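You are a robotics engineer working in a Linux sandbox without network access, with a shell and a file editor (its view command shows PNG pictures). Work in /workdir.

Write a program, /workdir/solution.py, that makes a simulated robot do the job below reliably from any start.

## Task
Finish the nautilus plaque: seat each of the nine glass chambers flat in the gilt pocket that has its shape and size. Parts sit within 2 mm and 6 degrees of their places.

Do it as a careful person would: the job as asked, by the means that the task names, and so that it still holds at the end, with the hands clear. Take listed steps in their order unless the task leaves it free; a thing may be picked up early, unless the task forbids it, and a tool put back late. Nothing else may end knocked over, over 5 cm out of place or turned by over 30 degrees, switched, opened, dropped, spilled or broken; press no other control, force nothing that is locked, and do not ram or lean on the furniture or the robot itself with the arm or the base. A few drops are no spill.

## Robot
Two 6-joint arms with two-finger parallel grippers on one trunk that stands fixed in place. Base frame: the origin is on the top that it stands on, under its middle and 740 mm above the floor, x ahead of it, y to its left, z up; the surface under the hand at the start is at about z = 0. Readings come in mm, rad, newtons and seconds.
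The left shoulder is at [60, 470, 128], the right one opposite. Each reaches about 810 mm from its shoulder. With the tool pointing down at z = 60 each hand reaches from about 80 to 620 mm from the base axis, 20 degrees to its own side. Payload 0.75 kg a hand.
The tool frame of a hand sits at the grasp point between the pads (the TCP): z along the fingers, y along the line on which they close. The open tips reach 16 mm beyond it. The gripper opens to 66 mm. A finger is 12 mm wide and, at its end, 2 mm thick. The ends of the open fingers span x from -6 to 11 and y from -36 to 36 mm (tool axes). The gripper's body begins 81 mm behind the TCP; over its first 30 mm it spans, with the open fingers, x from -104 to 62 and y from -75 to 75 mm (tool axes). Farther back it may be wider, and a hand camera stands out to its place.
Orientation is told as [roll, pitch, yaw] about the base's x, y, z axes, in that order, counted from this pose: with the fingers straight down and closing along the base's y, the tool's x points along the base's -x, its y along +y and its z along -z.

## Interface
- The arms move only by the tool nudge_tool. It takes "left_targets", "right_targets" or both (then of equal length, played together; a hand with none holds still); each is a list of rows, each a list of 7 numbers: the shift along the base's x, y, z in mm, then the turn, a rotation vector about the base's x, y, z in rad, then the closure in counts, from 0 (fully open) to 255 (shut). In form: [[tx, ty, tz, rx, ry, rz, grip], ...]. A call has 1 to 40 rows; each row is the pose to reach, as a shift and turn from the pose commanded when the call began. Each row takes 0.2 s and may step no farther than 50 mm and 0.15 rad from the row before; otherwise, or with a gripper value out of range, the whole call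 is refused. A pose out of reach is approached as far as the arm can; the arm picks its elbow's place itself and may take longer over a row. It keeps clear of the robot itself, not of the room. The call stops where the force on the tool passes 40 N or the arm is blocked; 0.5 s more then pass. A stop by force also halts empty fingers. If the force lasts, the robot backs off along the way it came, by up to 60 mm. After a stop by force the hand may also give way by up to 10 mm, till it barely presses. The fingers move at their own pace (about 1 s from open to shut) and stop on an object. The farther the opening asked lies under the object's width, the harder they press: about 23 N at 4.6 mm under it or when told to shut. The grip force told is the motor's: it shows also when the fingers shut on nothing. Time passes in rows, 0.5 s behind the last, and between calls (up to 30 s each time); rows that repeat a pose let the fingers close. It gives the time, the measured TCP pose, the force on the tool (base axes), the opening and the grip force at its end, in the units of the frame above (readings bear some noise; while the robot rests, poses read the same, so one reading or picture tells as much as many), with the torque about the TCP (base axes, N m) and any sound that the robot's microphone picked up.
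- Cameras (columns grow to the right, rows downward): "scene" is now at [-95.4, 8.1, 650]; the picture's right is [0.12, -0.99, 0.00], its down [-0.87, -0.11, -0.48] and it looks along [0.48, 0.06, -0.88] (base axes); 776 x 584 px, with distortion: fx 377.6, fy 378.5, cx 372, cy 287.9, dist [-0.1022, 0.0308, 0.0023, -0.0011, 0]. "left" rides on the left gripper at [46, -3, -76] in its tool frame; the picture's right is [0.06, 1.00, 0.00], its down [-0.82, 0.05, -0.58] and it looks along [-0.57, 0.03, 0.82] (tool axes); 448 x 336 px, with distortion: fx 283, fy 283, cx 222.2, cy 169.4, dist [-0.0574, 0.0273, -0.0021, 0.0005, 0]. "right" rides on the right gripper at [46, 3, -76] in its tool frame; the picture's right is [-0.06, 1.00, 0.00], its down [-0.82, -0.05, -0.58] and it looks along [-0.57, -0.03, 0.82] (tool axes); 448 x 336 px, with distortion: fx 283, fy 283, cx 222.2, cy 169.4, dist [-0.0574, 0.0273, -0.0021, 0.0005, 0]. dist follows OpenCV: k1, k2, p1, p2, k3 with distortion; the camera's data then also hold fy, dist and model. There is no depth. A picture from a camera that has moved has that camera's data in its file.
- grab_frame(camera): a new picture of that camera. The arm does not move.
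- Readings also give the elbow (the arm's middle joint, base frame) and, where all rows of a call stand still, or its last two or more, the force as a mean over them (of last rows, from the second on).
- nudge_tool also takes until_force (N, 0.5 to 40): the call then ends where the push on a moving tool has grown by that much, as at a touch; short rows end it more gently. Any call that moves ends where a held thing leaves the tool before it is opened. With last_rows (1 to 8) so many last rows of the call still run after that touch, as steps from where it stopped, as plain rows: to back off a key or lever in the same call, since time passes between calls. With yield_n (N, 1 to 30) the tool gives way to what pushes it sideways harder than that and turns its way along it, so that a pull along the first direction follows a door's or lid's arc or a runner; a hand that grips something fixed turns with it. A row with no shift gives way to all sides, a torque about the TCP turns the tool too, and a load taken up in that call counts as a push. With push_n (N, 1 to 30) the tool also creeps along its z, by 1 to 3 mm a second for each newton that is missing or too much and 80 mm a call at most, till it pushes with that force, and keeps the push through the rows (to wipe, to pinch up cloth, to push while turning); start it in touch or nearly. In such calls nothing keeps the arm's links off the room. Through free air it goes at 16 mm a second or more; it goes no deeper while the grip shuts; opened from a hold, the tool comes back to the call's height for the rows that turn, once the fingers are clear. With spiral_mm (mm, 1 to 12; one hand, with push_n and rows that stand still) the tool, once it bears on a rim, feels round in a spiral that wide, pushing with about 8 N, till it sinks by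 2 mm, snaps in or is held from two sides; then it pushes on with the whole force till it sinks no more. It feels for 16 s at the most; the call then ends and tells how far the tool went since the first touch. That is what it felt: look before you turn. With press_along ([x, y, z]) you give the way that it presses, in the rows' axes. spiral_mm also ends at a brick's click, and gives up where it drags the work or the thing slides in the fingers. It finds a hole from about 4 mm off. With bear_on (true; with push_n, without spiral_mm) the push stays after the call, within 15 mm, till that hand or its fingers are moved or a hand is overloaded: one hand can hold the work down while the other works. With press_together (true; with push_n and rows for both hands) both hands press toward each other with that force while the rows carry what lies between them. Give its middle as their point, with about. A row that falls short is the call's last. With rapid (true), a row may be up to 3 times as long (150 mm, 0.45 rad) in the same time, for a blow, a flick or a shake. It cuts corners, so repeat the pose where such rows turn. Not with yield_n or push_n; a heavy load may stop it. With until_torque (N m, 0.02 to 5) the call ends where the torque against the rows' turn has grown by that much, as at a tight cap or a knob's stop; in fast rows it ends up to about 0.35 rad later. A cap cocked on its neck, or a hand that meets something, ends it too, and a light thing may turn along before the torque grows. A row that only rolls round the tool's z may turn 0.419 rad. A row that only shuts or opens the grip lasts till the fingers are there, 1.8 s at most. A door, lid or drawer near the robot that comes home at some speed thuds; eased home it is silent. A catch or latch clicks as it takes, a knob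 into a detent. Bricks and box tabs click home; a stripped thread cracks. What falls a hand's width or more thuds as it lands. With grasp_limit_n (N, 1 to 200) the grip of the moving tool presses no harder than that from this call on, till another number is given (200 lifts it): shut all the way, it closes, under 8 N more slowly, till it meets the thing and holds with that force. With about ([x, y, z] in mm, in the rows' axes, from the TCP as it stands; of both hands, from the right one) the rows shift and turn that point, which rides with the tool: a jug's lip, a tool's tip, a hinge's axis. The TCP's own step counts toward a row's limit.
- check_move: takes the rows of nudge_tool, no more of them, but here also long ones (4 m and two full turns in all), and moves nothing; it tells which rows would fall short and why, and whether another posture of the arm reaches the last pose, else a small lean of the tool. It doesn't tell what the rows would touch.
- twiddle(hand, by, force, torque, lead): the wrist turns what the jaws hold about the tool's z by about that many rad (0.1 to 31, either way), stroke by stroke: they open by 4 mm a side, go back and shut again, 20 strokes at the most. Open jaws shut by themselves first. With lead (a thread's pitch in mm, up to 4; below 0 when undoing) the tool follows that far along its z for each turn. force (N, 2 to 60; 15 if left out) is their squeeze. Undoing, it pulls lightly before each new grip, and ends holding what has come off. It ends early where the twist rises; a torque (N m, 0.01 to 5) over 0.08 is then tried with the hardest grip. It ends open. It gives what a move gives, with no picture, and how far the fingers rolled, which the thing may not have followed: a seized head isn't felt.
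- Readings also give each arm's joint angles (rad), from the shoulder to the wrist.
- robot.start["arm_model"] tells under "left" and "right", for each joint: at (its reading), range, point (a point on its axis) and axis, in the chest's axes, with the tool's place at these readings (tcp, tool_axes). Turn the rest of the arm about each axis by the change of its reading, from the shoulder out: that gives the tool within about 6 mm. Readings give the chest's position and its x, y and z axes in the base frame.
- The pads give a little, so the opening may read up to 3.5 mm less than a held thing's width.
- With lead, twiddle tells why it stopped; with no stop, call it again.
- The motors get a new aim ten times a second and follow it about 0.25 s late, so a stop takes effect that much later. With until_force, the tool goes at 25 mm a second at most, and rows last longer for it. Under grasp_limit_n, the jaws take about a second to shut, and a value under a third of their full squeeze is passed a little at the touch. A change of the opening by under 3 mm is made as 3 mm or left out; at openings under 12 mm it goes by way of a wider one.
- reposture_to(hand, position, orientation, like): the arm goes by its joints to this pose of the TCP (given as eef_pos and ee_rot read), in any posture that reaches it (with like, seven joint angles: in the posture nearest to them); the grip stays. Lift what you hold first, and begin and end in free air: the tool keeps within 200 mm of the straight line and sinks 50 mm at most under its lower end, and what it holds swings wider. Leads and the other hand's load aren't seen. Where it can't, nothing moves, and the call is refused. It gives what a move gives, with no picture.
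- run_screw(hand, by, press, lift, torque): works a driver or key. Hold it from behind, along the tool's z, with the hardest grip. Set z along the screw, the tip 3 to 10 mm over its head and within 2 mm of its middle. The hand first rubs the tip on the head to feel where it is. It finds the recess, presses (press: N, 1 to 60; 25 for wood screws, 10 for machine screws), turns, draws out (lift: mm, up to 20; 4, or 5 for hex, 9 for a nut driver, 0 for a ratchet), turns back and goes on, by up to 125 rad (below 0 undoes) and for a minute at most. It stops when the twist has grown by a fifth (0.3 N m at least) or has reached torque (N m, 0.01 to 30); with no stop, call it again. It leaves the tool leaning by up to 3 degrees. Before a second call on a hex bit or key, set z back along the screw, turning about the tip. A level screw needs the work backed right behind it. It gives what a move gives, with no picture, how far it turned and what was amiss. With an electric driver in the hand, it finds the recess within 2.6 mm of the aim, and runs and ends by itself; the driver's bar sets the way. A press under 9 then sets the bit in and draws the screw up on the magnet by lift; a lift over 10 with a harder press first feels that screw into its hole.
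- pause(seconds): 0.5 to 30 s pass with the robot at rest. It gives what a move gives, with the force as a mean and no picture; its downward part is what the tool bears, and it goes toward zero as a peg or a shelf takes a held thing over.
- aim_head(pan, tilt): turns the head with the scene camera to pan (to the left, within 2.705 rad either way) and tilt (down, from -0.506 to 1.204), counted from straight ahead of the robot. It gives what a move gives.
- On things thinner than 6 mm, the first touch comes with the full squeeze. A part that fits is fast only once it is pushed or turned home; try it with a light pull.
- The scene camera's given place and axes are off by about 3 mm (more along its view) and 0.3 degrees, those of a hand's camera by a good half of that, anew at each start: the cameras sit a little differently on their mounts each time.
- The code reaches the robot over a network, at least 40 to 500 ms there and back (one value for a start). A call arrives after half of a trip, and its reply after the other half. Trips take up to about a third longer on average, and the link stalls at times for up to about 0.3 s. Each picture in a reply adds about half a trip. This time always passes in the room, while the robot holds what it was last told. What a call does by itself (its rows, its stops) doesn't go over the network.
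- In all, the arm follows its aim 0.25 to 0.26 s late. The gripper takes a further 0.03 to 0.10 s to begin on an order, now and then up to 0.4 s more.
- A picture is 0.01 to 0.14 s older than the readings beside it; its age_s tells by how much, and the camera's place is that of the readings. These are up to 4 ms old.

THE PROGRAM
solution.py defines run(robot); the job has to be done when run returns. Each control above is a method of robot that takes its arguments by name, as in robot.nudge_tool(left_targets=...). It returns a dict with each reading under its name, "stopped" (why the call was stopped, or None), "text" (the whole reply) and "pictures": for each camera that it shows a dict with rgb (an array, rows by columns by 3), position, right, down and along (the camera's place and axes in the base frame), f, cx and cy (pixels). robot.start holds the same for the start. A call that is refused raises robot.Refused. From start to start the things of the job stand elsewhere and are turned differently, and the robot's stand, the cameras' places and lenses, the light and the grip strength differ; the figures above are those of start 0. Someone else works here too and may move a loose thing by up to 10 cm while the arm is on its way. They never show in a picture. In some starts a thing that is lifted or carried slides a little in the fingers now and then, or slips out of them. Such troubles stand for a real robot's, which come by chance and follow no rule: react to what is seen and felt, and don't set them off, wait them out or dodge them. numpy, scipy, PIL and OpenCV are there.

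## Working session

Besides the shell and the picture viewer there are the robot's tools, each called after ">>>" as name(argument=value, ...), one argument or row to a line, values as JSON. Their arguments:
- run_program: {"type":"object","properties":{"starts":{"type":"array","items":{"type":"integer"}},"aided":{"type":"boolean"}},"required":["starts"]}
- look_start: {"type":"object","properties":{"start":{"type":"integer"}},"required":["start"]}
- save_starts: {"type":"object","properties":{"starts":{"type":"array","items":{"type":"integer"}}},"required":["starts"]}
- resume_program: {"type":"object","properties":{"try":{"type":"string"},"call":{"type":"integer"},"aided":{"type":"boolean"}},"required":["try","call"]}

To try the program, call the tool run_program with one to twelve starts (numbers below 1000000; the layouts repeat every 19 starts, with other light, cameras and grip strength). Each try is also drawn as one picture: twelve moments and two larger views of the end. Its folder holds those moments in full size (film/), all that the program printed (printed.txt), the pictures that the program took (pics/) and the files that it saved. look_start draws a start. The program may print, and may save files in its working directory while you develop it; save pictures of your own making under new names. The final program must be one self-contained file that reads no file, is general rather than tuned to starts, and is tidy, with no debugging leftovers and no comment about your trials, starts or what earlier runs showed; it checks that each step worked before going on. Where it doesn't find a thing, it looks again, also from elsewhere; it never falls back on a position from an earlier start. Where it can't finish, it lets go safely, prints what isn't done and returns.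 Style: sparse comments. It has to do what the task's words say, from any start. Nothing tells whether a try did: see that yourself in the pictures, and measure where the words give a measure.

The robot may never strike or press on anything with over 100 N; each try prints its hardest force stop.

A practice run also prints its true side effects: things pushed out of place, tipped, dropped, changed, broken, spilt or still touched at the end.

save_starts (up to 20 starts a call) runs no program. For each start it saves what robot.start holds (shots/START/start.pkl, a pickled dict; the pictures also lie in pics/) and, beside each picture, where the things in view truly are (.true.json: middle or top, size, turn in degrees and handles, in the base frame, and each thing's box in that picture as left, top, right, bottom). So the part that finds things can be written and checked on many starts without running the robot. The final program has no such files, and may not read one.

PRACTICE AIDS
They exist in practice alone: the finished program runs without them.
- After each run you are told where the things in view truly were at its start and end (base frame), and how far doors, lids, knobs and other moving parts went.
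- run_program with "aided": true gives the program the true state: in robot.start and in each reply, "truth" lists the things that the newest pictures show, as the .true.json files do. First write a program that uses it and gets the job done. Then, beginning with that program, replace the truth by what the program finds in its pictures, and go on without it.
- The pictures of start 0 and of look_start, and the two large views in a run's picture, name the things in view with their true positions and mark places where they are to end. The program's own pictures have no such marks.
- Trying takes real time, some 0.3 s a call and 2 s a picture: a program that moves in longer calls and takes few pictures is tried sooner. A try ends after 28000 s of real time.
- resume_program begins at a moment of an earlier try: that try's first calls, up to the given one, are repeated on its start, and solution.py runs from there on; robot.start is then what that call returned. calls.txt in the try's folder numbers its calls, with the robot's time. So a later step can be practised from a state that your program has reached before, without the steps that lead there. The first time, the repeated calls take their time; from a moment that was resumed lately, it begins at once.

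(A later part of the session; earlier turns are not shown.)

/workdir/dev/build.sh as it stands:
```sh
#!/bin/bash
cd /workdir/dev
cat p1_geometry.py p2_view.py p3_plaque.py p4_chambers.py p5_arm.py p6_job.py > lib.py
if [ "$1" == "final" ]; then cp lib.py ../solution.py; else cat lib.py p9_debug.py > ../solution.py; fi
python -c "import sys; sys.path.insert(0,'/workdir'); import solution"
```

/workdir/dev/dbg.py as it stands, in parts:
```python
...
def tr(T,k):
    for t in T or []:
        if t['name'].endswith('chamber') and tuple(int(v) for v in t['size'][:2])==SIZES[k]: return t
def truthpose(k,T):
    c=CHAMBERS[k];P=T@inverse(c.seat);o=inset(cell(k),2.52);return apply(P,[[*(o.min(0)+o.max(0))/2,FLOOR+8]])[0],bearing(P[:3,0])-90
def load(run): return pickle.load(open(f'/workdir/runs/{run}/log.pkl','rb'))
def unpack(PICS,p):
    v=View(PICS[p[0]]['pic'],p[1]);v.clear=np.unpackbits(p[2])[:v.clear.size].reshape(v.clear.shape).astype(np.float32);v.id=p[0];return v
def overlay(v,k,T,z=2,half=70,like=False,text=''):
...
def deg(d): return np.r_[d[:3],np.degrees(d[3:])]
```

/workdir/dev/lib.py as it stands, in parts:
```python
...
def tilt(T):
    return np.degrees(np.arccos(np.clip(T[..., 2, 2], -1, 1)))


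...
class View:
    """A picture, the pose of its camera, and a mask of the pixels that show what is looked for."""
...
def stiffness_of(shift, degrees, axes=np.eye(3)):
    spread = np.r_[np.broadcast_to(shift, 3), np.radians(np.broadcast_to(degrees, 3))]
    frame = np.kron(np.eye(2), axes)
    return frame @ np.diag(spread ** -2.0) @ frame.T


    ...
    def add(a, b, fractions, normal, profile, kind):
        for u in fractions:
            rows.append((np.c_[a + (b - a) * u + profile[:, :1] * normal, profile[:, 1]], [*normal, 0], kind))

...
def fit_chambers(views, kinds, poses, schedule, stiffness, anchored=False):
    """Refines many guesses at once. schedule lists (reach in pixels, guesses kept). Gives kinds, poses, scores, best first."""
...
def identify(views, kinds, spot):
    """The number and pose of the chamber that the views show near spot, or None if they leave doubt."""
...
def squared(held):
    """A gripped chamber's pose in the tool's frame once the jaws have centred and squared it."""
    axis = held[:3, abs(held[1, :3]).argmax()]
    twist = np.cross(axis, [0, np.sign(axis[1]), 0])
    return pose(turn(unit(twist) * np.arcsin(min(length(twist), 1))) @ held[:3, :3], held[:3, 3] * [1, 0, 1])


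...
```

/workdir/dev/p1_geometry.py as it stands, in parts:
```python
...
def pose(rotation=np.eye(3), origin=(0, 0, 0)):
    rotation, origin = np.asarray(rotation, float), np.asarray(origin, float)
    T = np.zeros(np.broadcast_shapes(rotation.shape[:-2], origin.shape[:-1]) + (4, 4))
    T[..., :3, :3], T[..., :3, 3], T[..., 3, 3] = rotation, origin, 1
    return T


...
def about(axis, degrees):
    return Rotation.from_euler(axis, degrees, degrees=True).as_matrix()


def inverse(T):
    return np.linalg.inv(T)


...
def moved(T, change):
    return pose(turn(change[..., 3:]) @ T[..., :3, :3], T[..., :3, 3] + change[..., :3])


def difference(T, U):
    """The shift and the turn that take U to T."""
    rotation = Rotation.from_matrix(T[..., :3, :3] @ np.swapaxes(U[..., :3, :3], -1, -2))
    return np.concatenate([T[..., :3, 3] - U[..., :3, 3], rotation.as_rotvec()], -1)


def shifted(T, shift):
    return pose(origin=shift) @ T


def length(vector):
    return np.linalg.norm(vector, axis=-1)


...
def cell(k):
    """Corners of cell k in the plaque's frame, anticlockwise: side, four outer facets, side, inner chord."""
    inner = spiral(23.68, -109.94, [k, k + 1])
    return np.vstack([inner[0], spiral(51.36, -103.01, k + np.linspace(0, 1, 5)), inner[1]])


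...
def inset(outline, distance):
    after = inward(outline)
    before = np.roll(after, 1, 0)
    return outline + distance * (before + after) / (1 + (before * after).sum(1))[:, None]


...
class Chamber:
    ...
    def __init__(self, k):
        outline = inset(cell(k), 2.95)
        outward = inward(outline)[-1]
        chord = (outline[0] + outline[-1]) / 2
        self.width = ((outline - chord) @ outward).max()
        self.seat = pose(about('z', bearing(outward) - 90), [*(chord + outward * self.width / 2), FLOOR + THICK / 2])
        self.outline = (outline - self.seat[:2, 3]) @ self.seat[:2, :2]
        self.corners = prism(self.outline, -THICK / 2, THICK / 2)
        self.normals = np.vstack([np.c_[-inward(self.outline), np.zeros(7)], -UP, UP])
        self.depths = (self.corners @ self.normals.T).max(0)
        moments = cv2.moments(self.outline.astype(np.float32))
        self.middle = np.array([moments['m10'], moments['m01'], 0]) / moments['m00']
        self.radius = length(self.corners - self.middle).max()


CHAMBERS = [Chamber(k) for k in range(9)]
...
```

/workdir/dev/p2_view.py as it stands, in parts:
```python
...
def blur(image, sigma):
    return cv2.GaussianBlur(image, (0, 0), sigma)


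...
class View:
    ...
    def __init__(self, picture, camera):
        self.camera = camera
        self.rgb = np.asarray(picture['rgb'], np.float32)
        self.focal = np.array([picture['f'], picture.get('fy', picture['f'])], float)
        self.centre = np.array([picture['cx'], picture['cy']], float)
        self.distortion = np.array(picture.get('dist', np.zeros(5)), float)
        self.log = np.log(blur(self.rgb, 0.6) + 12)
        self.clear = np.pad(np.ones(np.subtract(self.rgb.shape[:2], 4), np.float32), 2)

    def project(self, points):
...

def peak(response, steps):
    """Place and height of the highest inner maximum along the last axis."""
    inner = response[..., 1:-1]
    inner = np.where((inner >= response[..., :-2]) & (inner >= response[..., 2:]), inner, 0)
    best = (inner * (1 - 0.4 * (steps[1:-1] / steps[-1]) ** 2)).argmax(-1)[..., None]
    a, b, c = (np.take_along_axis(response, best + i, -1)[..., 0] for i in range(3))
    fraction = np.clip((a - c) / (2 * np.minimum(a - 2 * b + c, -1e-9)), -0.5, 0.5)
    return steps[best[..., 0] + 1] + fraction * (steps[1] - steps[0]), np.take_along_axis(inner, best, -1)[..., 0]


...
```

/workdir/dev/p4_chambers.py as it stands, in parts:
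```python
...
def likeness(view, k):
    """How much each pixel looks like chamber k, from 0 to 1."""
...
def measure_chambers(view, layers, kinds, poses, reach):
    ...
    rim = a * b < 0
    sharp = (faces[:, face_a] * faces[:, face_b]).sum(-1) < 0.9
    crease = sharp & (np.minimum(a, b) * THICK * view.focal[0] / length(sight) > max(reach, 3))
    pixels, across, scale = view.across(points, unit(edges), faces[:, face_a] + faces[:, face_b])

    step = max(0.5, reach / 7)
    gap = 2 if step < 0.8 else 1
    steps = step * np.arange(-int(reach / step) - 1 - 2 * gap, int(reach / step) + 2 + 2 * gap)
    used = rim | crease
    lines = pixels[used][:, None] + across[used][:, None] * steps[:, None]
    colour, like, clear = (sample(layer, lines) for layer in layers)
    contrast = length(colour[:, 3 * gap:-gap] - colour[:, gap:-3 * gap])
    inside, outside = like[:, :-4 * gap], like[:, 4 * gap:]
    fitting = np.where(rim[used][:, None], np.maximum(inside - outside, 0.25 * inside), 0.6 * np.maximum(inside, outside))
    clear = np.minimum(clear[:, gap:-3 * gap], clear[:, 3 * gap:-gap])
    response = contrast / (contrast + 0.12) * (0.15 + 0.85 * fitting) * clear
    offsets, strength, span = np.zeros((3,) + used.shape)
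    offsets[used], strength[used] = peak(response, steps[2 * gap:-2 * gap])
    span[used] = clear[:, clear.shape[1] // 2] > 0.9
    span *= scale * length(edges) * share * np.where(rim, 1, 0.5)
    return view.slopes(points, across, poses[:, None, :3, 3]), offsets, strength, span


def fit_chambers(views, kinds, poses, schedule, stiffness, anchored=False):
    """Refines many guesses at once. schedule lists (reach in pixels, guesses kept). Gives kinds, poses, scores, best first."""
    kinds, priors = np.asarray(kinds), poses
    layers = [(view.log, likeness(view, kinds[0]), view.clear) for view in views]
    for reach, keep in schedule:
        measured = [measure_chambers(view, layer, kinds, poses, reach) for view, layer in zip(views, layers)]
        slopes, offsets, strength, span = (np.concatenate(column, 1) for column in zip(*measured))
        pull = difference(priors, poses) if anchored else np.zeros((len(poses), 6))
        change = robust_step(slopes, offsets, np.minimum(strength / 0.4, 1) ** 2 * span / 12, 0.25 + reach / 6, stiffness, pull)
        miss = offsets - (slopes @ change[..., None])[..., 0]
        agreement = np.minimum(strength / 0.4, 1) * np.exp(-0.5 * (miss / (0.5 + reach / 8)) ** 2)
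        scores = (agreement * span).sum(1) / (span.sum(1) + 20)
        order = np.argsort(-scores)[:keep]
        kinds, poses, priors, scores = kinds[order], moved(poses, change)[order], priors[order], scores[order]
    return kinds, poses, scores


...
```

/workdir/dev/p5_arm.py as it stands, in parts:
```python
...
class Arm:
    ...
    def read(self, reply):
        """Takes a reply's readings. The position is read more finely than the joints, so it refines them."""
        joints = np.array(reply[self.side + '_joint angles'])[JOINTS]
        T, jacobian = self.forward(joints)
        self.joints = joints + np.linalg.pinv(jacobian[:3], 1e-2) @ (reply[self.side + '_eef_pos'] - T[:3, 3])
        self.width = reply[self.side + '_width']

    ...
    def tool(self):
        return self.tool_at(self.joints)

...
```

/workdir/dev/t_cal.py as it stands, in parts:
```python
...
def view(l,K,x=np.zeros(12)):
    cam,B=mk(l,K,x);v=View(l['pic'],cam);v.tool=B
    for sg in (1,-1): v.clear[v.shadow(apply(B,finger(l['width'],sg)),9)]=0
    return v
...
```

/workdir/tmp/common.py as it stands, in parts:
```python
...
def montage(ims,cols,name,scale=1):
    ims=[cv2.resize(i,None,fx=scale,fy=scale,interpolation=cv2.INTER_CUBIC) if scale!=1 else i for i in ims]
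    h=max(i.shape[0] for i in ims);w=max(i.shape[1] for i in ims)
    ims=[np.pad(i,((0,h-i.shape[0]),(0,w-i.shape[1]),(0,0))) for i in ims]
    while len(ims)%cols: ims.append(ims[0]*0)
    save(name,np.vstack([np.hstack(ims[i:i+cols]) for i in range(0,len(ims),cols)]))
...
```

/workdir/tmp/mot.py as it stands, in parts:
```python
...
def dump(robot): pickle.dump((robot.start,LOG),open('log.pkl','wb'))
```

View /workdir/dev/m1.png

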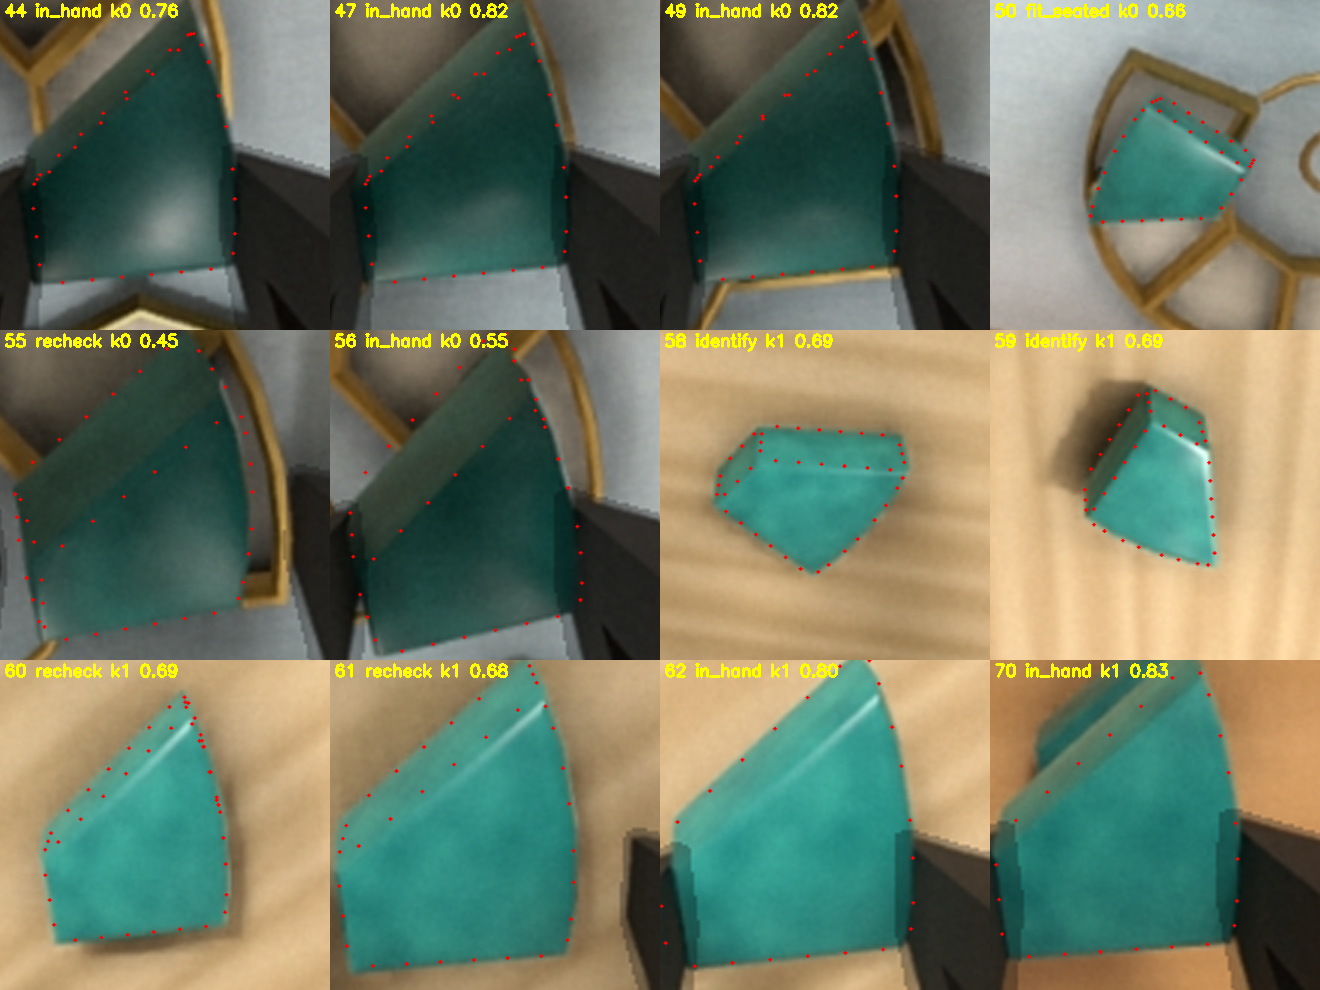

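```bash
cd /workdir/dev; mkdir -p old; cp p*.py old/; python - <<'E'
def sub(f,a,b):
    s=open(f).read(); assert s.count(a)==1,(f,a,s.count(a)); open(f,'w').write(s.replace(a,b)) 
sub('p2_view.py','''def peak(response, steps):
    """Place and height of the highest inner maximum along the last axis."""
    inner = response[..., 1:-1]
    inner = np.where((inner >= response[..., :-2]) & (inner >= response[..., 2:]), inner, 0)
''','''def peak(response, steps, merit=None):
    """Place and merit of the best inner maximum along the last axis; its height is its merit unless one is given."""
    inner = response[..., 1:-1]
    inner = np.where((inner >= response[..., :-2]) & (inner >= response[..., 2:]), inner if merit is None else merit[..., 1:-1], 0)
''')
sub('p2_view.py','''        self.log = np.log(blur(self.rgb, 0.6) + 12)
        self.clear = np.pad(np.ones(np.subtract(self.rgb.shape[:2], 4), np.float32), 2)
''','''        self.smooth = blur(self.rgb, 0.6)
        self.log = np.log(self.smooth + 12)
        self.frame = np.pad(np.ones(np.subtract(self.rgb.shape[:2], 4), np.float32), 2)
        self.clear = self.frame.copy()
        self.lowest = -np.inf
''')
sub('p4_chambers.py','''    used = rim | crease
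''','''    used = (rim | crease) & (points[..., 2] > view.lowest)
''')
sub('p4_chambers.py','''    contrast = length(colour[:, 3 * gap:-gap] - colour[:, gap:-3 * gap])
''','''    contrast = length((colour[:, 3 * gap:-gap] - colour[:, gap:-3 * gap]) / (colour.mean(1, keepdims=True) + 12))
''')
sub('p4_chambers.py','''peak(response, steps[2 * gap:-2 * gap])''','''peak(contrast, steps[2 * gap:-2 * gap], response)''')
sub('p4_chambers.py','''(view.log, likeness(view, kinds[0]), view.clear)''','''(view.smooth, likeness(view, kinds[0]), view.clear)''')
sub('p1_geometry.py','inset(cell(k), 2.95)','inset(cell(k), 2.52)')
E
./build.sh; cat t_cal.py | head -30; cat t_shape.py
```

```text
import sys,pickle,time
exec(''.join(open(f'/workdir/dev/{n}.py').read() for n in ('p1_geometry','p2_view','p3_plaque','p4_chambers')))
sys.path.insert(0,'/workdir/tmp');from kin import Kin
np.set_printoptions(suppress=True,linewidth=200,precision=2)
S=[19,20,21,23,24,25,29,31,32,34,35,37]
def mk(l,K,x=np.zeros(12)):
    A=pose(*K.fk(l['q'])[::-1]);B=pose(*K.fk(l['q']+x[:6])[::-1])
    cam=B@pose(origin=x[6:9])@inverse(A)@picture_pose(l['pic'])@pose(turn(x[9:12]))
    return cam,B
def view(l,K,x=np.zeros(12)):
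    cam,B=mk(l,K,x);v=View(l['pic'],cam);v.tool=B
    for sg in (1,-1): v.clear[v.shadow(apply(B,finger(l['width'],sg)),9)]=0
    return v
if __name__=='__main__':
  out={}
  for s in S:
    st,L=pickle.load(open(f'/workdir/runs/009_start{s}/log.pkl','rb'))
    t0=time.time();v=View(L[0]['pic'],picture_pose(L[0]['pic']))
    P=search_plaque(v,pose(origin=[280,0,0]),np.array([180,280]),np.arange(-180,180,4),step=2.)
    P=search_plaque(v,P,10,np.arange(-4,4.1,1),step=1.)
    T=([t for t in st['truth']+L[0]['truth'] if 'plaque' in t['name']]+[dict(centre=0,yaw=0)])[0]
    0 and print(s,P[:3,3],bearing(P[:3,0]).round(1),T['centre'],T['yaw'],round(time.time()-t0,1))
    for side in ('left','right'):
        K=Kin(st,side);obs=[];x=np.zeros(15);msg=''
        fs=[fit_fingers(v:=view(l,K),v.tool,l['width']) for l in L[1:] if l['side']==side];m0=-np.median([f for f in fs if f is not None],0);msg=f"{sum(f is None for f in fs)} {np.std([f for f in fs if f is not None],0)}";x[6:9]=m0
        for l in L[1:]:
            if l['side']!=side or l['tag']['k']!=-1: continue
            v=view(l,K,x);G=moved(P,np.r_[x[12:14],0,0,0,x[14]])
            Q=search_plaque(v,G,36,np.arange(-12,13,2),(.88,.92,.96,1,1.04,1.08,1.12))
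            Q,n,f=fit_plaque(v,Q,(8,6,5,4,3,2,2),stiffness_of(30,10));msg+=f' {n} {f:.2f}'
from t_fit import *
import t_cal
D=[]
for s in S:
    st,L=pickle.load(open(f'/workdir/runs/009_start{s}/log.pkl','rb'))
    for k in range(9):
        ls=[l for l in L[1:] if l['tag']['k']==k];side=ls[0]['side'];K=Kin(st,side);t=tr(ls[0]['truth'],k)
        if t is None or t['tilt']!=0: continue
        T=pose(about('z',t['yaw']+90))@CHAMBERS[k].seat;T=shifted(T,t['centre']-truthpose(k,T)[0])
        for l in ls:
            v=view(l,K,cal[s,side]);D.append([v,k,T,likeness(v,k)])
first,second,fraction,fa,fb,share=CHAMBER_EDGES
par=np.array([2.6,2.9,8.,0,0])
for it in range(5):
    for k,c in enumerate(CHAMBERS):
        o=lambda d:(inset(cell(k),d)-c.seat[:2,3])@c.seat[:2,:2]
        CORNERS[k]=np.vstack([np.c_[o(par[0]),np.full(7,-8.)],np.c_[o(par[1]),np.full(7,par[2])]])
    rows=[];A=[];B=[]
    for d in D:
        v,k,T,like=d
        _,P,sc=fit_chambers([v],[k],T[None],[(r,1) for r in ((16,12,8,5,3,2,2) if it==0 else (3,2,2))],stiffness_of((4,4,.01),(.01,.01,10)),True);d[2]=T=P[0]
        sl,off,stg,span=(a[0] for a in measure_chambers(v,(v.log,like,v.clear),np.array([k]),P,2.5))
        n=CHAMBERS[k].normals[fa]@T[:3,:3].T;g=(sl[:,:3]*n).sum(1);C=apply(T,CORNERS[k]);sight=unit(v.camera[:3,3]-C[first]*(1-fraction[:,None])-C[second]*fraction[:,None]);a=(sight*n).sum(1)
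        ok=(span>0)&(stg>.3)&(fb>=7);top=fb==8
        J=np.c_[-g*~top,-g*top,sl[:,2]*top][ok];Q=sl[ok][:,[0,1,5]];w=1/(1+(off[ok]/.7)**2)
        Pj=np.eye(ok.sum())-Q@np.linalg.solve((Q.T*w)@Q+1e-6*np.eye(3),Q.T*w)
        A.append(np.sqrt(w)[:,None]*(Pj@J));B.append(np.sqrt(w)*(Pj@off[ok]))
        rows.append(np.c_[np.full(len(a),k),fa,top,a,off/np.where(abs(g)>.01,g,1)][ok])
    d=np.linalg.lstsq(np.vstack(A),np.concatenate(B),rcond=None)[0];par[:3]+=d*1.3;print(par,np.median(abs(np.concatenate(B))))
R=np.vstack(rows)
for top in (1,0):
    print('top' if top else 'bottom',[(round(lo,2),np.median(R[m,4]).round(2).item(),int(m.sum())) for lo in np.arange(-.6,.6,.1).tolist() if (m:=(R[:,2]==top)&(R[:,3]>lo)&(R[:,3]<=lo+.1)).sum()>10])
print('edge',[np.median(R[(R[:,1]==e)&(R[:,2]==1)&(R[:,3]<0),4]).round(2).item() for e in range(7)])
print('k',[np.median(R[(R[:,0]==e)&(R[:,2]==1)&(R[:,3]<0),4]).round(2).item() for e in range(9)])
```

```bash
cd /workdir/dev; sed -i 's/(v.log,like,v.clear)/(v.smooth,like,v.clear)/' t_shape.py; time python t_shape.py
```

```text
[2.88 2.88 7.79 0.   0.  ] 0.24472391564152848
[2.91 2.88 7.77 0.   0.  ] 0.19994873294118812
[2.92 2.88 7.8  0.   0.  ] 0.20073024043884605
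[2.93 2.88 7.83 0.   0.  ] 0.20126444933504356
[2.93 2.88 7.82 0.   0.  ] 0.20077046706213
top [(-0.6, -0.04, 11), (-0.5, -0.02, 371), (-0.4, -0.02, 475), (-0.3, -0.01, 312), (-0.2, 0.07, 612), (-0.1, 0.06, 517), (0.1, -0.11, 334), (0.2, -0.03, 511)]
bottom [(-0.0, 0.06, 213), (0.1, -0.0, 522), (0.2, -0.08, 317)]
edge [-0.02, 0.03, 0.06, 0.03, -0.0, -0.0, 0.16]
k [-0.06, -0.06, 0.01, 0.06, 0.11, 0.07, 0.03, 0.08, -0.03]
real	0m22.661s
user	0m19.409s
sys	0m3.355s
```

```bash
cd /workdir/dev; sed -i 's/inset(cell(k), 2.52)/inset(cell(k), 2.93)/' p1_geometry.py; ./build.sh; cat > mkset.py <<'E'
# collects held / straddled views with truth into small files
from dbg import *
import glob,os
for run in sys.argv[1:]:
    PICS,LOG=load(run);H=[];I=[];S=[];seen=set()
    for l in LOG:
        if l['kind'] in ('in_hand','recheck') and l['views'][0][0] not in seen:
            p=l['views'][0];seen.add(p[0]);P=PICS[p[0]];t=tr(P['truth'],l['k'])
            if t: H.append(dict(run=run,id=p[0],kind=l['kind'],pic=P['pic'],cam=p[1],tool=P['tool'],k=l['k'],t=t,prior=l['prior'],width=P['width']))
        if l['kind']=='identify_call':
            T=PICS[l['views'][-1][0]]['truth'];c=[(length(np.array(t['centre'][:2])-l['spot'][:2]),k,t) for k in range(9) if (t:=tr(T,k))]
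            c=min(c,key=lambda x:x[0]) if c else (99,None,None)
            I.append(dict(run=run,views=[(PICS[p[0]]['pic'],p) for p in l['views']],kinds=l['kinds'],spot=l['spot'],k=c[1] if c[0]<25 else None,t=c[2]))
    os.makedirs('sets',exist_ok=True);pickle.dump((H,I),open(f'sets/{run}.pkl','wb'));print(run,len(H),len(I))
E
python mkset.py 013_start19; cat > t_hand.py <<'E'
from dbg import *
import glob
H=[h for f in sorted(glob.glob('sets/*.pkl')) for h in pickle.load(open(f,'rb'))[0]]
ims=[]
for h in H:
    if h['kind']!='in_hand' or h['t']['tilt']>1: continue
    k=h['k'];v=View(h['pic'],h['cam']);v.id=h['id'];tool=h['tool'];t=h['t']
    T=pose(about('z',t['yaw']+90))@CHAMBERS[k].seat;T=shifted(T,t['centre']-truthpose(k,T)[0]-[2.5,1,0]);held=squared(inverse(tool)@T);ax=tool[:3,:3]
    _,A,sa=fit_chambers([v],[k],(tool@held)[None],[(r,1) for r in (12,9,7,5,4,3,2,2)],stiffness_of((3,.5,.5),(.3,.3,2),ax),anchored=True)
    _,B,sb=fit_chambers([v],[k],A,[(r,1) for r in (3,3,2,2,2)],stiffness_of((5,1,3),(2,12,4),ax),anchored=True)
    ch=np.array([[x,0,z,0,p,0] for x in (0,-4,4,-9,9) for z in (0,-3,4) for p in (0,-.25,.25)],float)
    _,C,sc=fit_chambers([v],[k]*len(ch),tool@moved(held,ch),[(9,45),(7,25),(5,12),(4,8),(3,6),(2,6),(2,6)],stiffness_of((5,1,3),(2,12,4),ax),anchored=True)
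    f=lambda X:deg(difference(inverse(tool)@X[0],held)).round(1)
    print(h['id'],k,'%.2f %.2f %.2f'%(sa[0],sb[0],sc[0]),f(A),f(B),f(C))
    if len(ims)<24 and abs(f(C)[4])>4: ims+=[overlay(v,k,B[0],2,90,text='%.2f'%sb[0]),overlay(v,k,C[0],2,90,text='%.2f'%sc[0])]
if ims: montage(ims,4,'m1.png')
E
python t_hand.py
```

```text
013_start19 163 199
13 0 0.47 0.55 0.61 [ 0.3  0.3  0.1  0.1 -0.   0.2] [-0.5  0.6  1.6  2.2 -0.8  1.5] [ 0.1  0.7  1.5  1.1 -9.1  2. ]
44 0 0.51 0.55 0.59 [ 0.3 -0.2  0.1  0.   0.  -0.8] [ 0.  -0.3  0.4  1.3 -0.3 -0.7] [ 0.1 -0.3  0.4  1.3 -0.4 -0.9]
62 1 0.66 0.76 0.76 [ 1.1  0.2 -0.1  0.2  0.1 -0.6] [ 0.7 -0.1  0.5  2.8 -0.   0. ] [ 0.8 -0.1  0.4  2.7 -0.1  0. ]
70 1 0.66 0.59 0.69 [ 2.7  0.   0.7  0.   0.  -0.3] [ 3.5 -0.  -0.1 -0.2  4.4 -1.1] [  1.3   0.    0.8   0.3 -13.1   0.1]
125 2 0.64 0.62 0.68 [-0.4  0.3  0.3  0.   0.  -0.1] [ 1.  -0.2 -1.4  0.2  5.6 -0.6] [-0.4  0.3  0.5  0.2  0.7 -0. ]
127 2 0.70 0.75 0.75 [0.6 0.  0.7 0.  0.1 0. ] [ 0.4  0.2  1.3 -0.2  0.6 -0.3] [ 0.4  0.2  1.2 -0.2  0.8 -0.3]
128 2 0.72 0.74 0.78 [-0.1  0.1  0.3  0.   0.  -0.4] [-0.2  0.2  0.6 -0.1  0.8 -0.5] [ 0.6 -0.2 -1.4  1.2 -5.9  0.6]
129 2 0.61 0.69 0.77 [ 0.6  0.1 -0.1  0.1  0.1  0.6] [ 0.3  0.1  0.5  1.5 -0.5  0.5] [ 1.3 -0.1 -2.  -0.  -6.8  0.1]
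140 3 0.67 0.68 0.69 [1.4 0.  0.1 0.1 0.1 0.4] [ 1.5 -0.1 -0.1  0.9  0.5  0.4] [ 1.5 -0.1 -0.   0.7  0.5  0.4]
152 3 0.76 0.78 0.79 [ 2.3  0.   0.7 -0.1 -0.1 -0.9] [ 2.  -0.1  1.1  0.7 -1.1 -0.6] [ 2.  -0.1  1.   0.8 -1.7 -0.8]
158 3 0.77 0.79 0.81 [ 3.   0.   0.6 -0.  -0.1 -0.7] [ 2.8 -0.   0.8  0.8 -0.8 -0.5] [ 2.8 -0.   0.8  1.  -1.2 -0.6]
164 3 0.83 0.82 0.83 [ 2.2  0.   0.7  0.  -0.  -0.9] [ 2.  -0.1  1.1  1.1 -0.7 -0.7] [ 2.  -0.1  1.   0.7 -0.4 -0.7]
170 3 0.69 0.70 0.70 [ 0.9 -0.  -0.1  0.1 -0.  -0.5] [ 0.7 -0.1  0.1  1.3 -1.  -0.2] [ 0.7 -0.2  0.1  1.3 -1.1 -0.2]
172 3 0.73 0.73 0.74 [1.3 0.1 0.  0.1 0.  0.4] [ 1.2 -0.1  0.2  0.9 -0.2  0.9] [  3.   -0.9  -5.1  -0.2 -17.8   0.3]
173 3 0.73 0.72 0.73 [ 1.3  0.1  0.2 -0.  -0.   0.4] [ 1.  -0.2  0.7  1.3  0.5  1.6] [ 1.2  0.1  0.4  0.4 -0.4  0.6]
174 3 0.74 0.72 0.75 [ 0.8  0.  -0.   0.1 -0.   0.7] [ 0.7 -0.   0.   0.6  0.3  0.8] [ 0.5 -0.1  0.3  1.3 -0.9  0.8]
181 3 0.69 0.70 0.70 [ 1.1  0.1 -0.3  0.1  0.  -0.9] [ 1.1 -0.  -0.3  0.9 -0.3 -0.8] [ 1.1 -0.  -0.4  0.8 -0.2 -0.8]
188 3 0.66 0.67 0.68 [ 0.5  0.1  0.3  0.1  0.1 -0.2] [ 0.5 -0.   0.3  0.8  0.2 -0.2] [ 0.5 -0.   0.4  0.9 -0.1 -0.1]
200 3 0.78 0.79 0.81 [ 1.9  0.   0.7 -0.1 -0.1  0.3] [ 1.7 -0.1  1.   0.6 -1.4  0.4] [ 1.8 -0.1  0.8  0.4 -1.8  0.2]
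207 4 0.75 0.75 0.78 [-0.4  0.2  0.3 -0.  -0.  -0.2] [-0.4  0.3  0.4 -0.3  0.2 -0.4] [-0.   0.1 -0.6  0.  -4.2 -0.1]
213 4 0.76 0.79 0.79 [ 0.2  0.3 -0.   0.2  0.2  0.1] [0.2 0.3 0.1 0.6 0.8 0.1] [0.2 0.3 0.2 0.7 0.8 0.2]
214 4 0.72 0.71 0.71 [ 1.   0.2  0.1  0.   0.  -0. ] [ 1.   0.2  0.2 -0.   0.1 -0. ] [1.  0.2 0.2 0.1 0.  0. ]
225 4 0.75 0.78 0.78 [ 1.3  0.3  1.2 -0.1 -0.1 -0.2] [ 1.3  0.4  1.4 -1.1  0.5 -0.3] [ 1.3  0.4  1.3 -1.   0.3 -0.3]
231 4 0.75 0.77 0.77 [ 1.8  0.2  1.1 -0.1 -0.1  0.7] [ 1.8  0.4  1.3 -1.   0.4  0.5] [ 1.8  0.3  1.2 -1.   0.3  0.5]
237 4 0.75 0.78 0.79 [ 0.2  0.3 -0.   0.1  0.2  0.1] [ 0.3  0.4  0.1 -0.3  1.6 -0.1] [ 0.2  0.3  0.1 -0.1  1.4 -0.1]
238 4 0.71 0.72 0.73 [ 1.2  0.2  0.4 -0.   0.  -0. ] [ 1.2  0.3  0.5 -0.7  0.8 -0.3] [ 1.2  0.3  0.5 -0.5  0.7 -0.2]
239 4 0.73 0.74 0.74 [ 1.3  0.2  0.3 -0.1 -0.2 -0.1] [ 1.3  0.2  0.3  0.  -0.9 -0.1] [ 1.2  0.2  0.3  0.1 -1.1 -0. ]
251 4 0.76 0.76 0.73 [ 2.   0.2  1.  -0.  -0.   0.5] [ 1.9  0.2  1.2  0.3 -0.2  0.5] [ 1.9  0.3  1.5 -0.3  3.4  0.4]
257 4 0.78 0.78 0.78 [ 1.5  0.2  0.9 -0.1 -0.1  0.7] [ 1.5  0.3  1.  -0.5  0.1  0.7] [ 1.5  0.3  1.  -0.5  0.1  0.7]
263 4 0.76 0.78 0.78 [ 1.2  0.2  0.9 -0.1 -0.  -0.1] [ 1.2  0.3  1.1 -0.7  0.7 -0.3] [ 1.2  0.3  1.1 -0.5  0.6 -0.3]
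269 5 0.64 0.67 0.77 [-0.6 -0.1  0.6 -0.   0.1  0.5] [-0.4  0.   0.5 -0.8  1.9  0.2] [ -2.8   0.8   2.8   0.7 -14.    1.6]
281 6 0.63 0.65 0.65 [ 0.4  0.2  0.2  0.   0.1 -0.2] [ 0.5  0.2  0.1 -0.4  1.  -0.4] [ 0.6  0.2  0.1 -0.4  1.1 -0.5]
321 6 0.76 0.77 0.77 [ 1.9  0.2  0.8 -0.1  0.  -0.1] [ 1.8  0.3  0.9 -0.3  0.6 -0.2] [ 1.9  0.3  0.9 -0.4  0.6 -0.2]
322 6 0.68 0.69 0.69 [ 1.3  0.2  0.1 -0.   0.  -0. ] [ 1.4  0.3  0.2 -0.2  0.5 -0.1] [ 1.4  0.3  0.1 -0.2  0.4 -0.1]
326 6 0.73 0.74 0.74 [1.6 0.2 0.1 0.1 0.1 0. ] [1.6 0.2 0.1 0.1 0.4 0. ] [ 1.9  0.2 -0.3  0.4 -1.9 -0. ]
414 7 0.82 0.84 0.84 [ 1.4 -0.1  0.5  0.  -0.1 -0.4] [ 1.5 -0.1  0.4  0.5 -1.8 -0.4] [ 1.5 -0.1  0.4  0.5 -1.8 -0.4]
435 8 0.63 0.72 0.72 [1.1 0.1 0.6 0.1 0.2 0. ] [ 1.1  0.2  0.9 -0.2  1.9 -0.3] [ 1.1  0.2  0.9 -0.4  2.  -0.3]
441 8 0.67 0.72 0.72 [1.6 0.1 0.9 0.2 0.3 0.1] [ 1.4  0.1  1.1  0.1  1.8 -0.1] [ 1.5  0.1  1.2 -0.1  2.1 -0.1]
447 8 0.72 0.78 0.78 [ 1.8  0.2  0.6  0.2  0.3 -0.6] [ 1.7  0.2  0.8  0.2  1.6 -0.8] [ 1.7  0.2  0.8  0.2  1.6 -0.8]
453 8 0.70 0.74 0.74 [ 1.2  0.2  0.2  0.2  0.3 -0.3] [ 1.2  0.2  0.2 -0.7  2.  -0.6] [ 1.2  0.2  0.2 -0.7  2.  -0.6]
459 8 0.70 0.78 0.78 [1.1 0.2 0.8 0.2 0.3 0. ] [ 1.1  0.2  1.  -0.3  1.8 -0.2] [ 1.1  0.2  1.  -0.4  1.9 -0.2]
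465 8 0.74 0.78 0.79 [1.4 0.2 0.2 0.2 0.3 0. ] [ 1.3  0.2  0.4 -0.5  2.  -0.3] [ 1.3  0.2  0.3 -0.2  1.8 -0.2]
```

View /workdir/dev/m1.png

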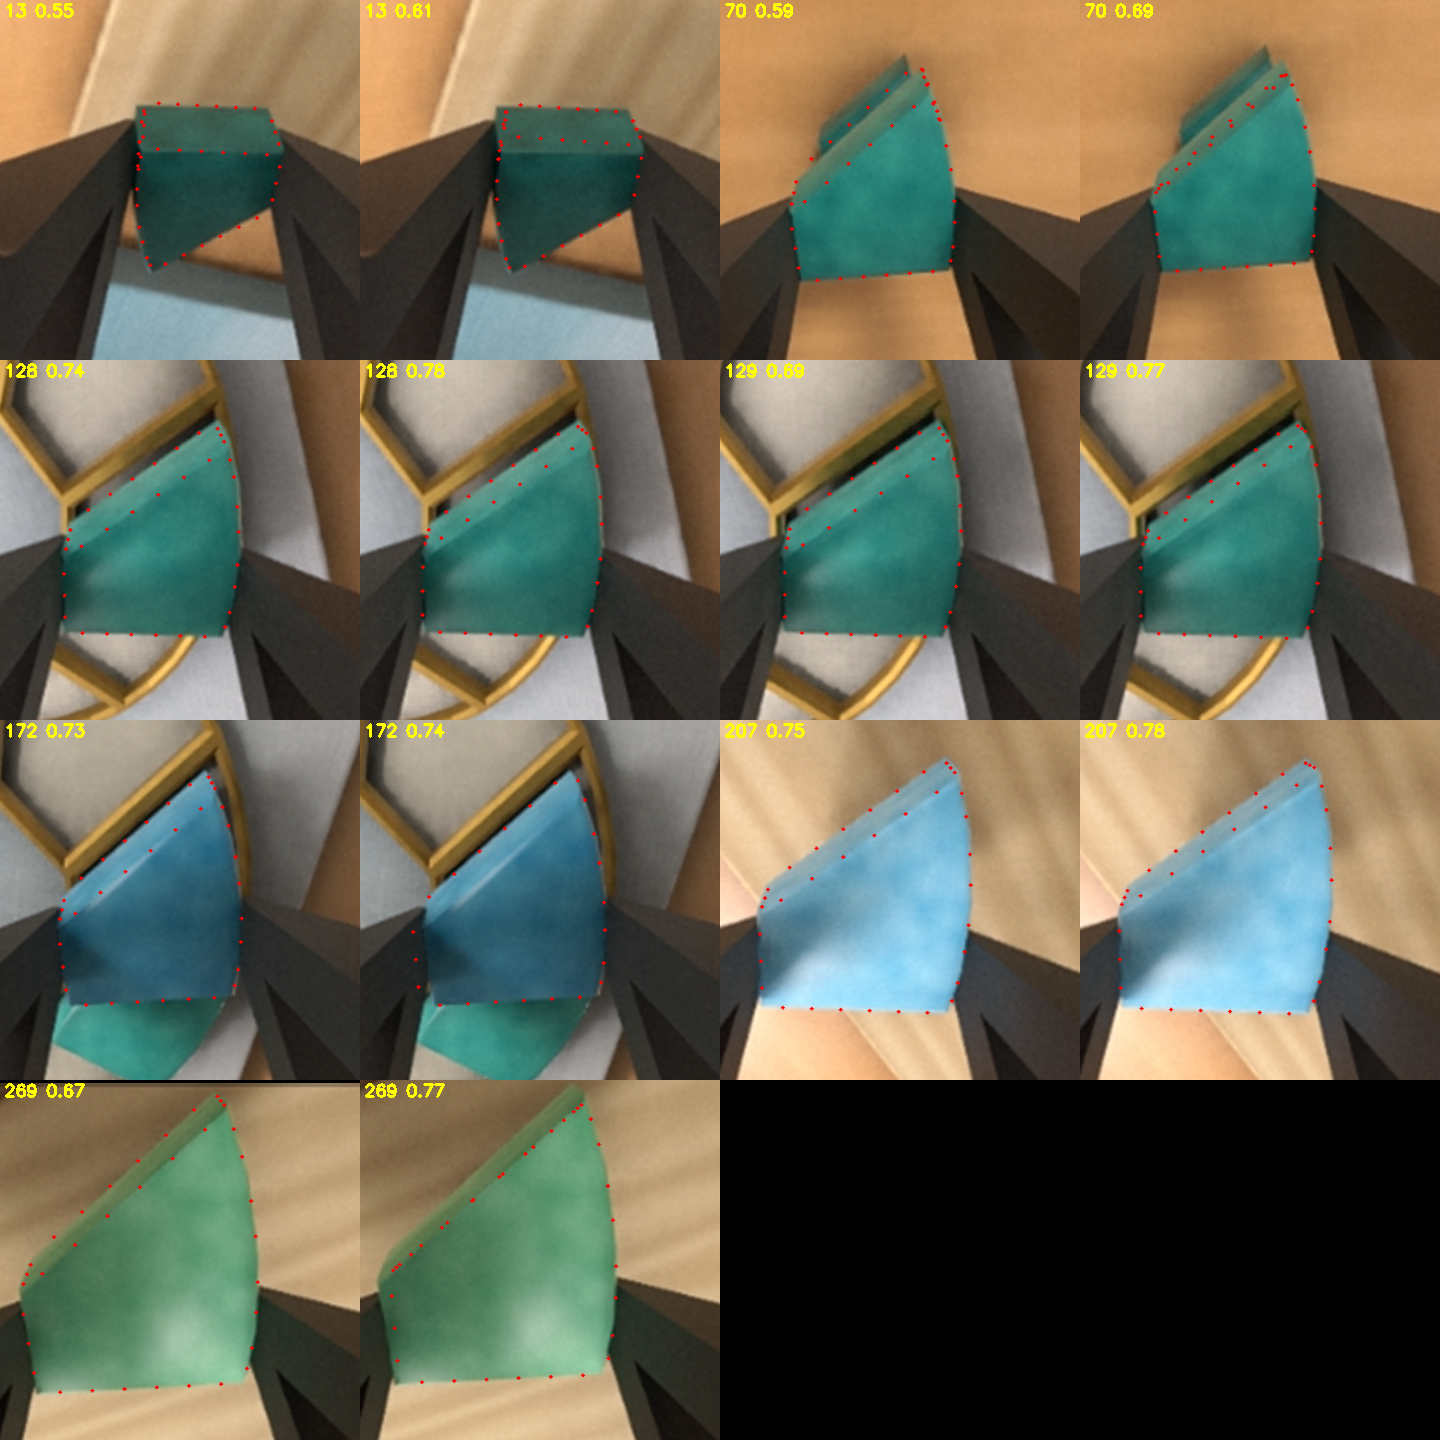

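```bash
cd /workdir/dev; cat > t_id.py <<'E'
from dbg import *
import glob,lib
I=[h for f in sorted(glob.glob(sys.argv[1] if len(sys.argv)>1 else 'sets/*.pkl')) for h in pickle.load(open(f,'rb'))[1]]
F=lib.fit_chambers;R=[]
def spy(*a,**k): r=F(*a,**k);R.append(r);return r
lib.fit_chambers=spy
ims=[];done=set()
for h in I:
    t=h['t'];key=(h['run'],h['k'],t and tuple(t['centre']))
    if len(h['views'])!=2 or key in done or h['k'] not in h['kinds']: continue
    done.add(key);vs=[unpack({p[0]:dict(pic=pic)},p) for pic,p in h['views']];R.clear();t0=time.time()
    r=lib.identify(vs,h['kinds'],h['spot']);ks,Ps,sc=R[0];T=Ps[0];c,yaw=truthpose(ks[0],T)
    d=difference(Ps,T);o=(ks!=ks[0])|(length(d[:,:3])>6)|(length(d[:,3:])>.35)
    print([v.id for v in vs],h['k'],ks[0],'OK  ' if r else 'None',np.r_[c-t['centre'],(yaw-t['yaw']+180)%360-180].round(1),'tilt %.1f/%d'%(tilt(T),t['tilt']),'z',t['centre'][2],'sc %.2f %.2f'%(sc[0],sc[o][0] if o.any() else 0),'%.1fs'%(time.time()-t0))
    if not r or abs(tilt(T)-t['tilt'])>3: ims+=[overlay(v,ks[0],T,3,45) for v in vs]
if ims: montage(ims[:30],6,'m1.png')
E
python t_id.py
```

```text
[9, 10] 0 0 OK   [-3.1 -1.5 -0.7  0.1] tilt 0.7/0 z 16.0 sc 0.64 0.44 0.5s
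[19, 20] 0 0 OK   [-1.9 -0.7 -1.2 -2.1] tilt 6.7/0 z 28.0 sc 0.64 0.51 0.5s
[52, 53] 0 0 OK   [-2.9 -0.7  0.1 -6.5] tilt 30.3/25 z 34.0 sc 0.61 0.54 0.4s
[58, 59] 1 1 OK   [-3.4 -1.5 -0.8 -1.3] tilt 2.8/0 z 16.0 sc 0.73 0.52 0.5s
[66, 67] 1 1 OK   [-3.8 -1.6 -2.3  0.6] tilt 0.8/0 z 24.0 sc 0.70 0.48 0.5s
[72, 73] 1 1 OK   [-3.4 -1.3 -2.1  0.1] tilt 1.2/0 z 8.0 sc 0.69 0.58 0.5s
[75, 76] 0 0 OK   [-3.6 -1.8 -1.8 -0.2] tilt 1.8/0 z 8.0 sc 0.64 0.46 0.5s
[79, 80] 2 2 OK   [-3.3 -1.3 -0.4 -0.4] tilt 2.0/0 z 16.0 sc 0.82 0.58 0.5s
[136, 137] 3 3 OK   [-3.2 -1.2 -0.5  0.5] tilt 1.7/0 z 16.0 sc 0.73 0.47 0.4s
[166, 167] 3 3 OK   [-3.3 -1.2  0.6  0.1] tilt 2.6/0 z 8.0 sc 0.78 0.47 0.4s
[177, 178] 3 3 OK   [-3.4 -0.4 -0.   0.6] tilt 2.5/0 z 8.0 sc 0.78 0.49 0.4s
[184, 185] 3 3 OK   [-3.1 -1.1  1.1  0.6] tilt 2.9/0 z 8.0 sc 0.77 0.48 0.4s
[203, 204] 4 4 OK   [-3.6 -1.5 -0.2 -1. ] tilt 1.9/0 z 16.0 sc 0.78 0.50 0.4s
[209, 210] 4 4 OK   [-3.6 -1.9 -0.4 -1.3] tilt 1.0/0 z 8.0 sc 0.72 0.47 0.4s
[221, 222] 4 4 OK   [-3.3 -1.3 -1.4  0.1] tilt 0.7/0 z 8.0 sc 0.77 0.49 0.4s
[227, 228] 4 4 OK   [-4.  -1.  -0.8  0.1] tilt 4.3/0 z 8.0 sc 0.69 0.51 0.4s
[233, 234] 4 4 OK   [-3.  -1.3 -0.3 -0.7] tilt 0.8/0 z 8.0 sc 0.72 0.48 0.4s
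[247, 248] 4 4 OK   [-3.9 -1.2 -1.2 -0.5] tilt 1.3/0 z 8.0 sc 0.76 0.52 0.4s
[253, 254] 4 4 OK   [-4.  -1.2 -0.5  0.5] tilt 5.0/0 z 8.0 sc 0.73 0.49 0.4s
[259, 260] 4 4 OK   [-3.1 -0.8 -1.3 -0.6] tilt 1.5/0 z 8.0 sc 0.74 0.48 0.4s
[265, 266] 5 5 OK   [-3.9 -1.6 -0.7 -0.3] tilt 1.4/0 z 16.0 sc 0.71 0.51 0.4s
[273, 274] 6 6 OK   [-3.  -1.2 -1.1 -0.2] tilt 0.8/0 z 16.0 sc 0.67 0.46 0.4s
[410, 411] 7 7 OK   [-4.  -1.3 -0.4 -0.5] tilt 0.4/0 z 16.0 sc 0.66 0.44 0.3s
[421, 422] 8 8 OK   [-3.3 -1.1 -1.5 -0.2] tilt 0.3/0 z 16.0 sc 0.75 0.47 0.3s
[427, 428] 8 8 OK   [-2.9 -1.1 -1.3 -0.1] tilt 0.4/0 z 8.0 sc 0.73 0.47 0.3s
[431, 432] 8 8 OK   [-3.  -1.1 -1.4 -0.5] tilt 0.6/0 z 8.0 sc 0.72 0.46 0.3s
[437, 438] 8 8 OK   [-3.9 -1.2 -1.3 -0.2] tilt 0.8/0 z 8.0 sc 0.70 0.45 0.3s
[443, 444] 8 8 OK   [-2.8 -1.3 -1.6 -0. ] tilt 1.4/0 z 8.0 sc 0.69 0.45 0.3s
[449, 450] 8 8 OK   [-3.4 -0.7 -1.4 -0.8] tilt 0.7/0 z 8.0 sc 0.71 0.44 0.3s
[455, 456] 8 8 OK   [-3.3 -0.4 -1.4 -0.1] tilt 0.6/0 z 8.0 sc 0.73 0.43 0.3s
```

View /workdir/dev/m1.png

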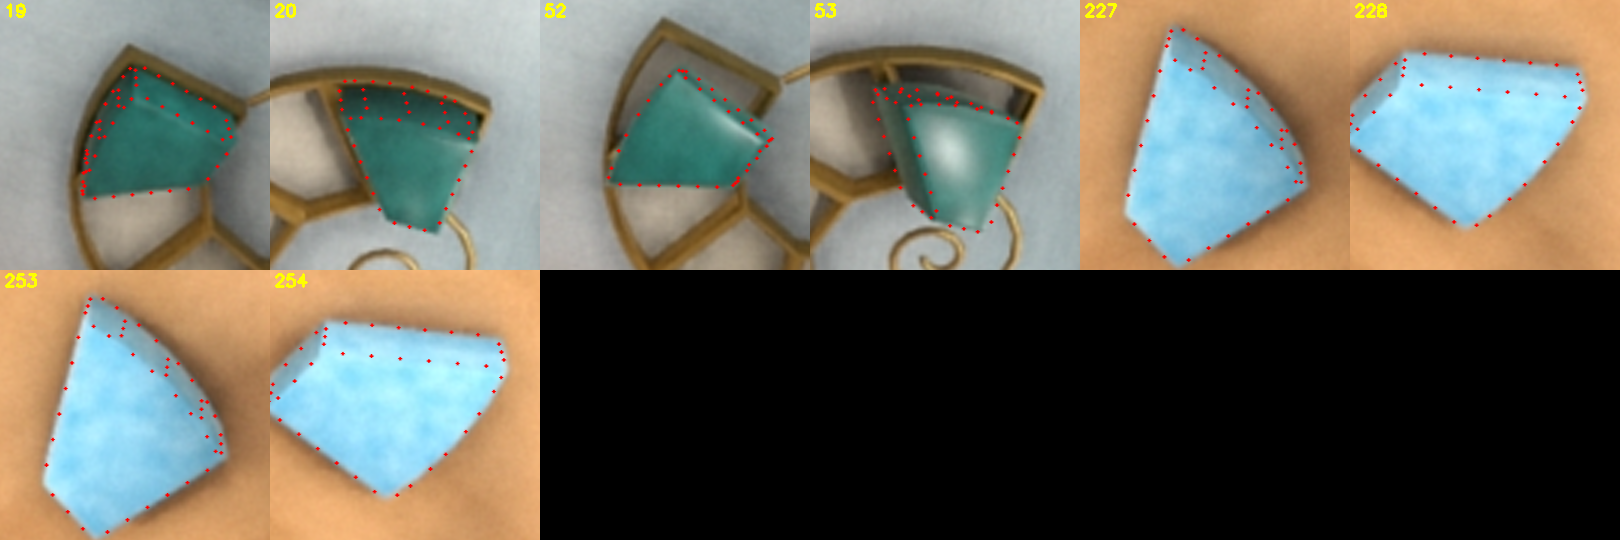

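```bash
cd /workdir; grep -n "done with\|TROUBLE\|does not fit\|INSERT\|INSPECT\|seated?\|stopped\|TEXT\|REFUSED" runs/013_start19/trace.txt | cut -c1-130 | sed -n '44,200p' | grep -v "no room" | awk -F: '{printf "%s:%s\n",$1,$2}' | head -70
```

```text
472:[882 1533s]   stopped nudge_tool stopped in row 4 (right hand)
499:[934 1625s]  does not fit seat
504:[940 1650s]   stopped nudge_tool stopped in row 6 (right hand)
506:[943 1654s] =========== done with 3 False
517:[966 1691s]  does not fit seat
522:[975 1710s]   stopped nudge_tool stopped in row 5 (left hand)
539:[1006 1751s]  does not fit seat
567:[1054 1851s]  does not fit seat
570:[1059 1869s]   stopped nudge_tool stopped in row 14 (left hand)
582:[1085 1904s]  does not fit seat
586:[1094 1919s]   stopped nudge_tool stopped in row 6 (left hand)
610:[1140 1977s]  does not fit seat
615:[1145 2000s]   stopped nudge_tool stopped in row 17 (left hand)
639:[1185 2075s]  does not fit seat
642:[1190 2094s]   stopped nudge_tool stopped in row 14 (left hand)
655:[1216 2129s]  does not fit seat
671:[1246 2183s]  does not fit seat
674:[1251 2201s]   stopped nudge_tool stopped in row 15 (left hand)
676:[1254 2206s] =========== done with 4 False
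692:[1285 2257s]  does not fit seat
693:[1285 2257s] line TROUBLE a pose is out of reach
694:[1285 2257s] survey TROUBLE a pose is out of reach
695:[1285 2257s] set_down TROUBLE a pose is out of reach
696:[1285 2257s] insert TROUBLE a pose is out of reach
697:[1286 2260s]   stopped nudge_tool stopped in row 9 (right hand)
699:[1289 2265s] line TROUBLE a pose is out of reach
700:[1289 2265s] examine TROUBLE a pose is out of reach
701:[1289 2265s] line TROUBLE a pose is out of reach
702:[1289 2265s] survey TROUBLE a pose is out of reach
703:[1289 2265s] =========== done with 5 False
704:[1289 2265s] line TROUBLE a pose is out of reach
705:[1289 2265s] examine TROUBLE a pose is out of reach
718:[1317 2314s] recheck TROUBLE it is no longer where it was
719:[1317 2314s] pick TROUBLE it is no longer where it was
735:[1346 2369s]  does not fit seat
740:[1352 2392s]   stopped nudge_tool stopped in row 8 (left hand)
831:[1513 2736s]   stopped nudge_tool stopped in row 5 (left hand)
852:[1540 2765s]   stopped nudge_tool stopped in row 6 (left hand)
862:[1552 2777s]   stopped nudge_tool stopped in row 10 (left hand)
870:[1559 2801s]   stopped nudge_tool stopped in row 7 (left hand)
1002:[1804 3348s] =========== done with 6 False
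1029:[1848 3417s] INSERT True
1033:[1856 3430s]  seated? 7 [419, 420] [0.6, 0.55] [ 0.49 -0.44 -0.07 -0.01  0.    0.62]
1034:[1856 3430s] INSPECT {7}
1035:[1856 3430s] =========== done with 7 True
1048:[1881 3468s]  does not fit seat
1052:[1892 3485s]   stopped nudge_tool stopped in row 3 (left hand)
1065:[1915 3518s]   stopped nudge_tool stopped in row 7 (left hand)
1066:[1915 3518s] line TROUBLE it slipped out of the fingers
1067:[1915 3518s] pick TROUBLE it slipped out of the fingers
1082:[1940 3551s]  does not fit seat
1103:[1973 3602s]  does not fit seat
1124:[2010 3657s]  does not fit seat
1143:[2044 3708s]  does not fit seat
1163:[2079 3759s]  does not fit seat
1181:[2114 3811s]  does not fit seat
1187:[2129 3837s] =========== done with 8 False
```

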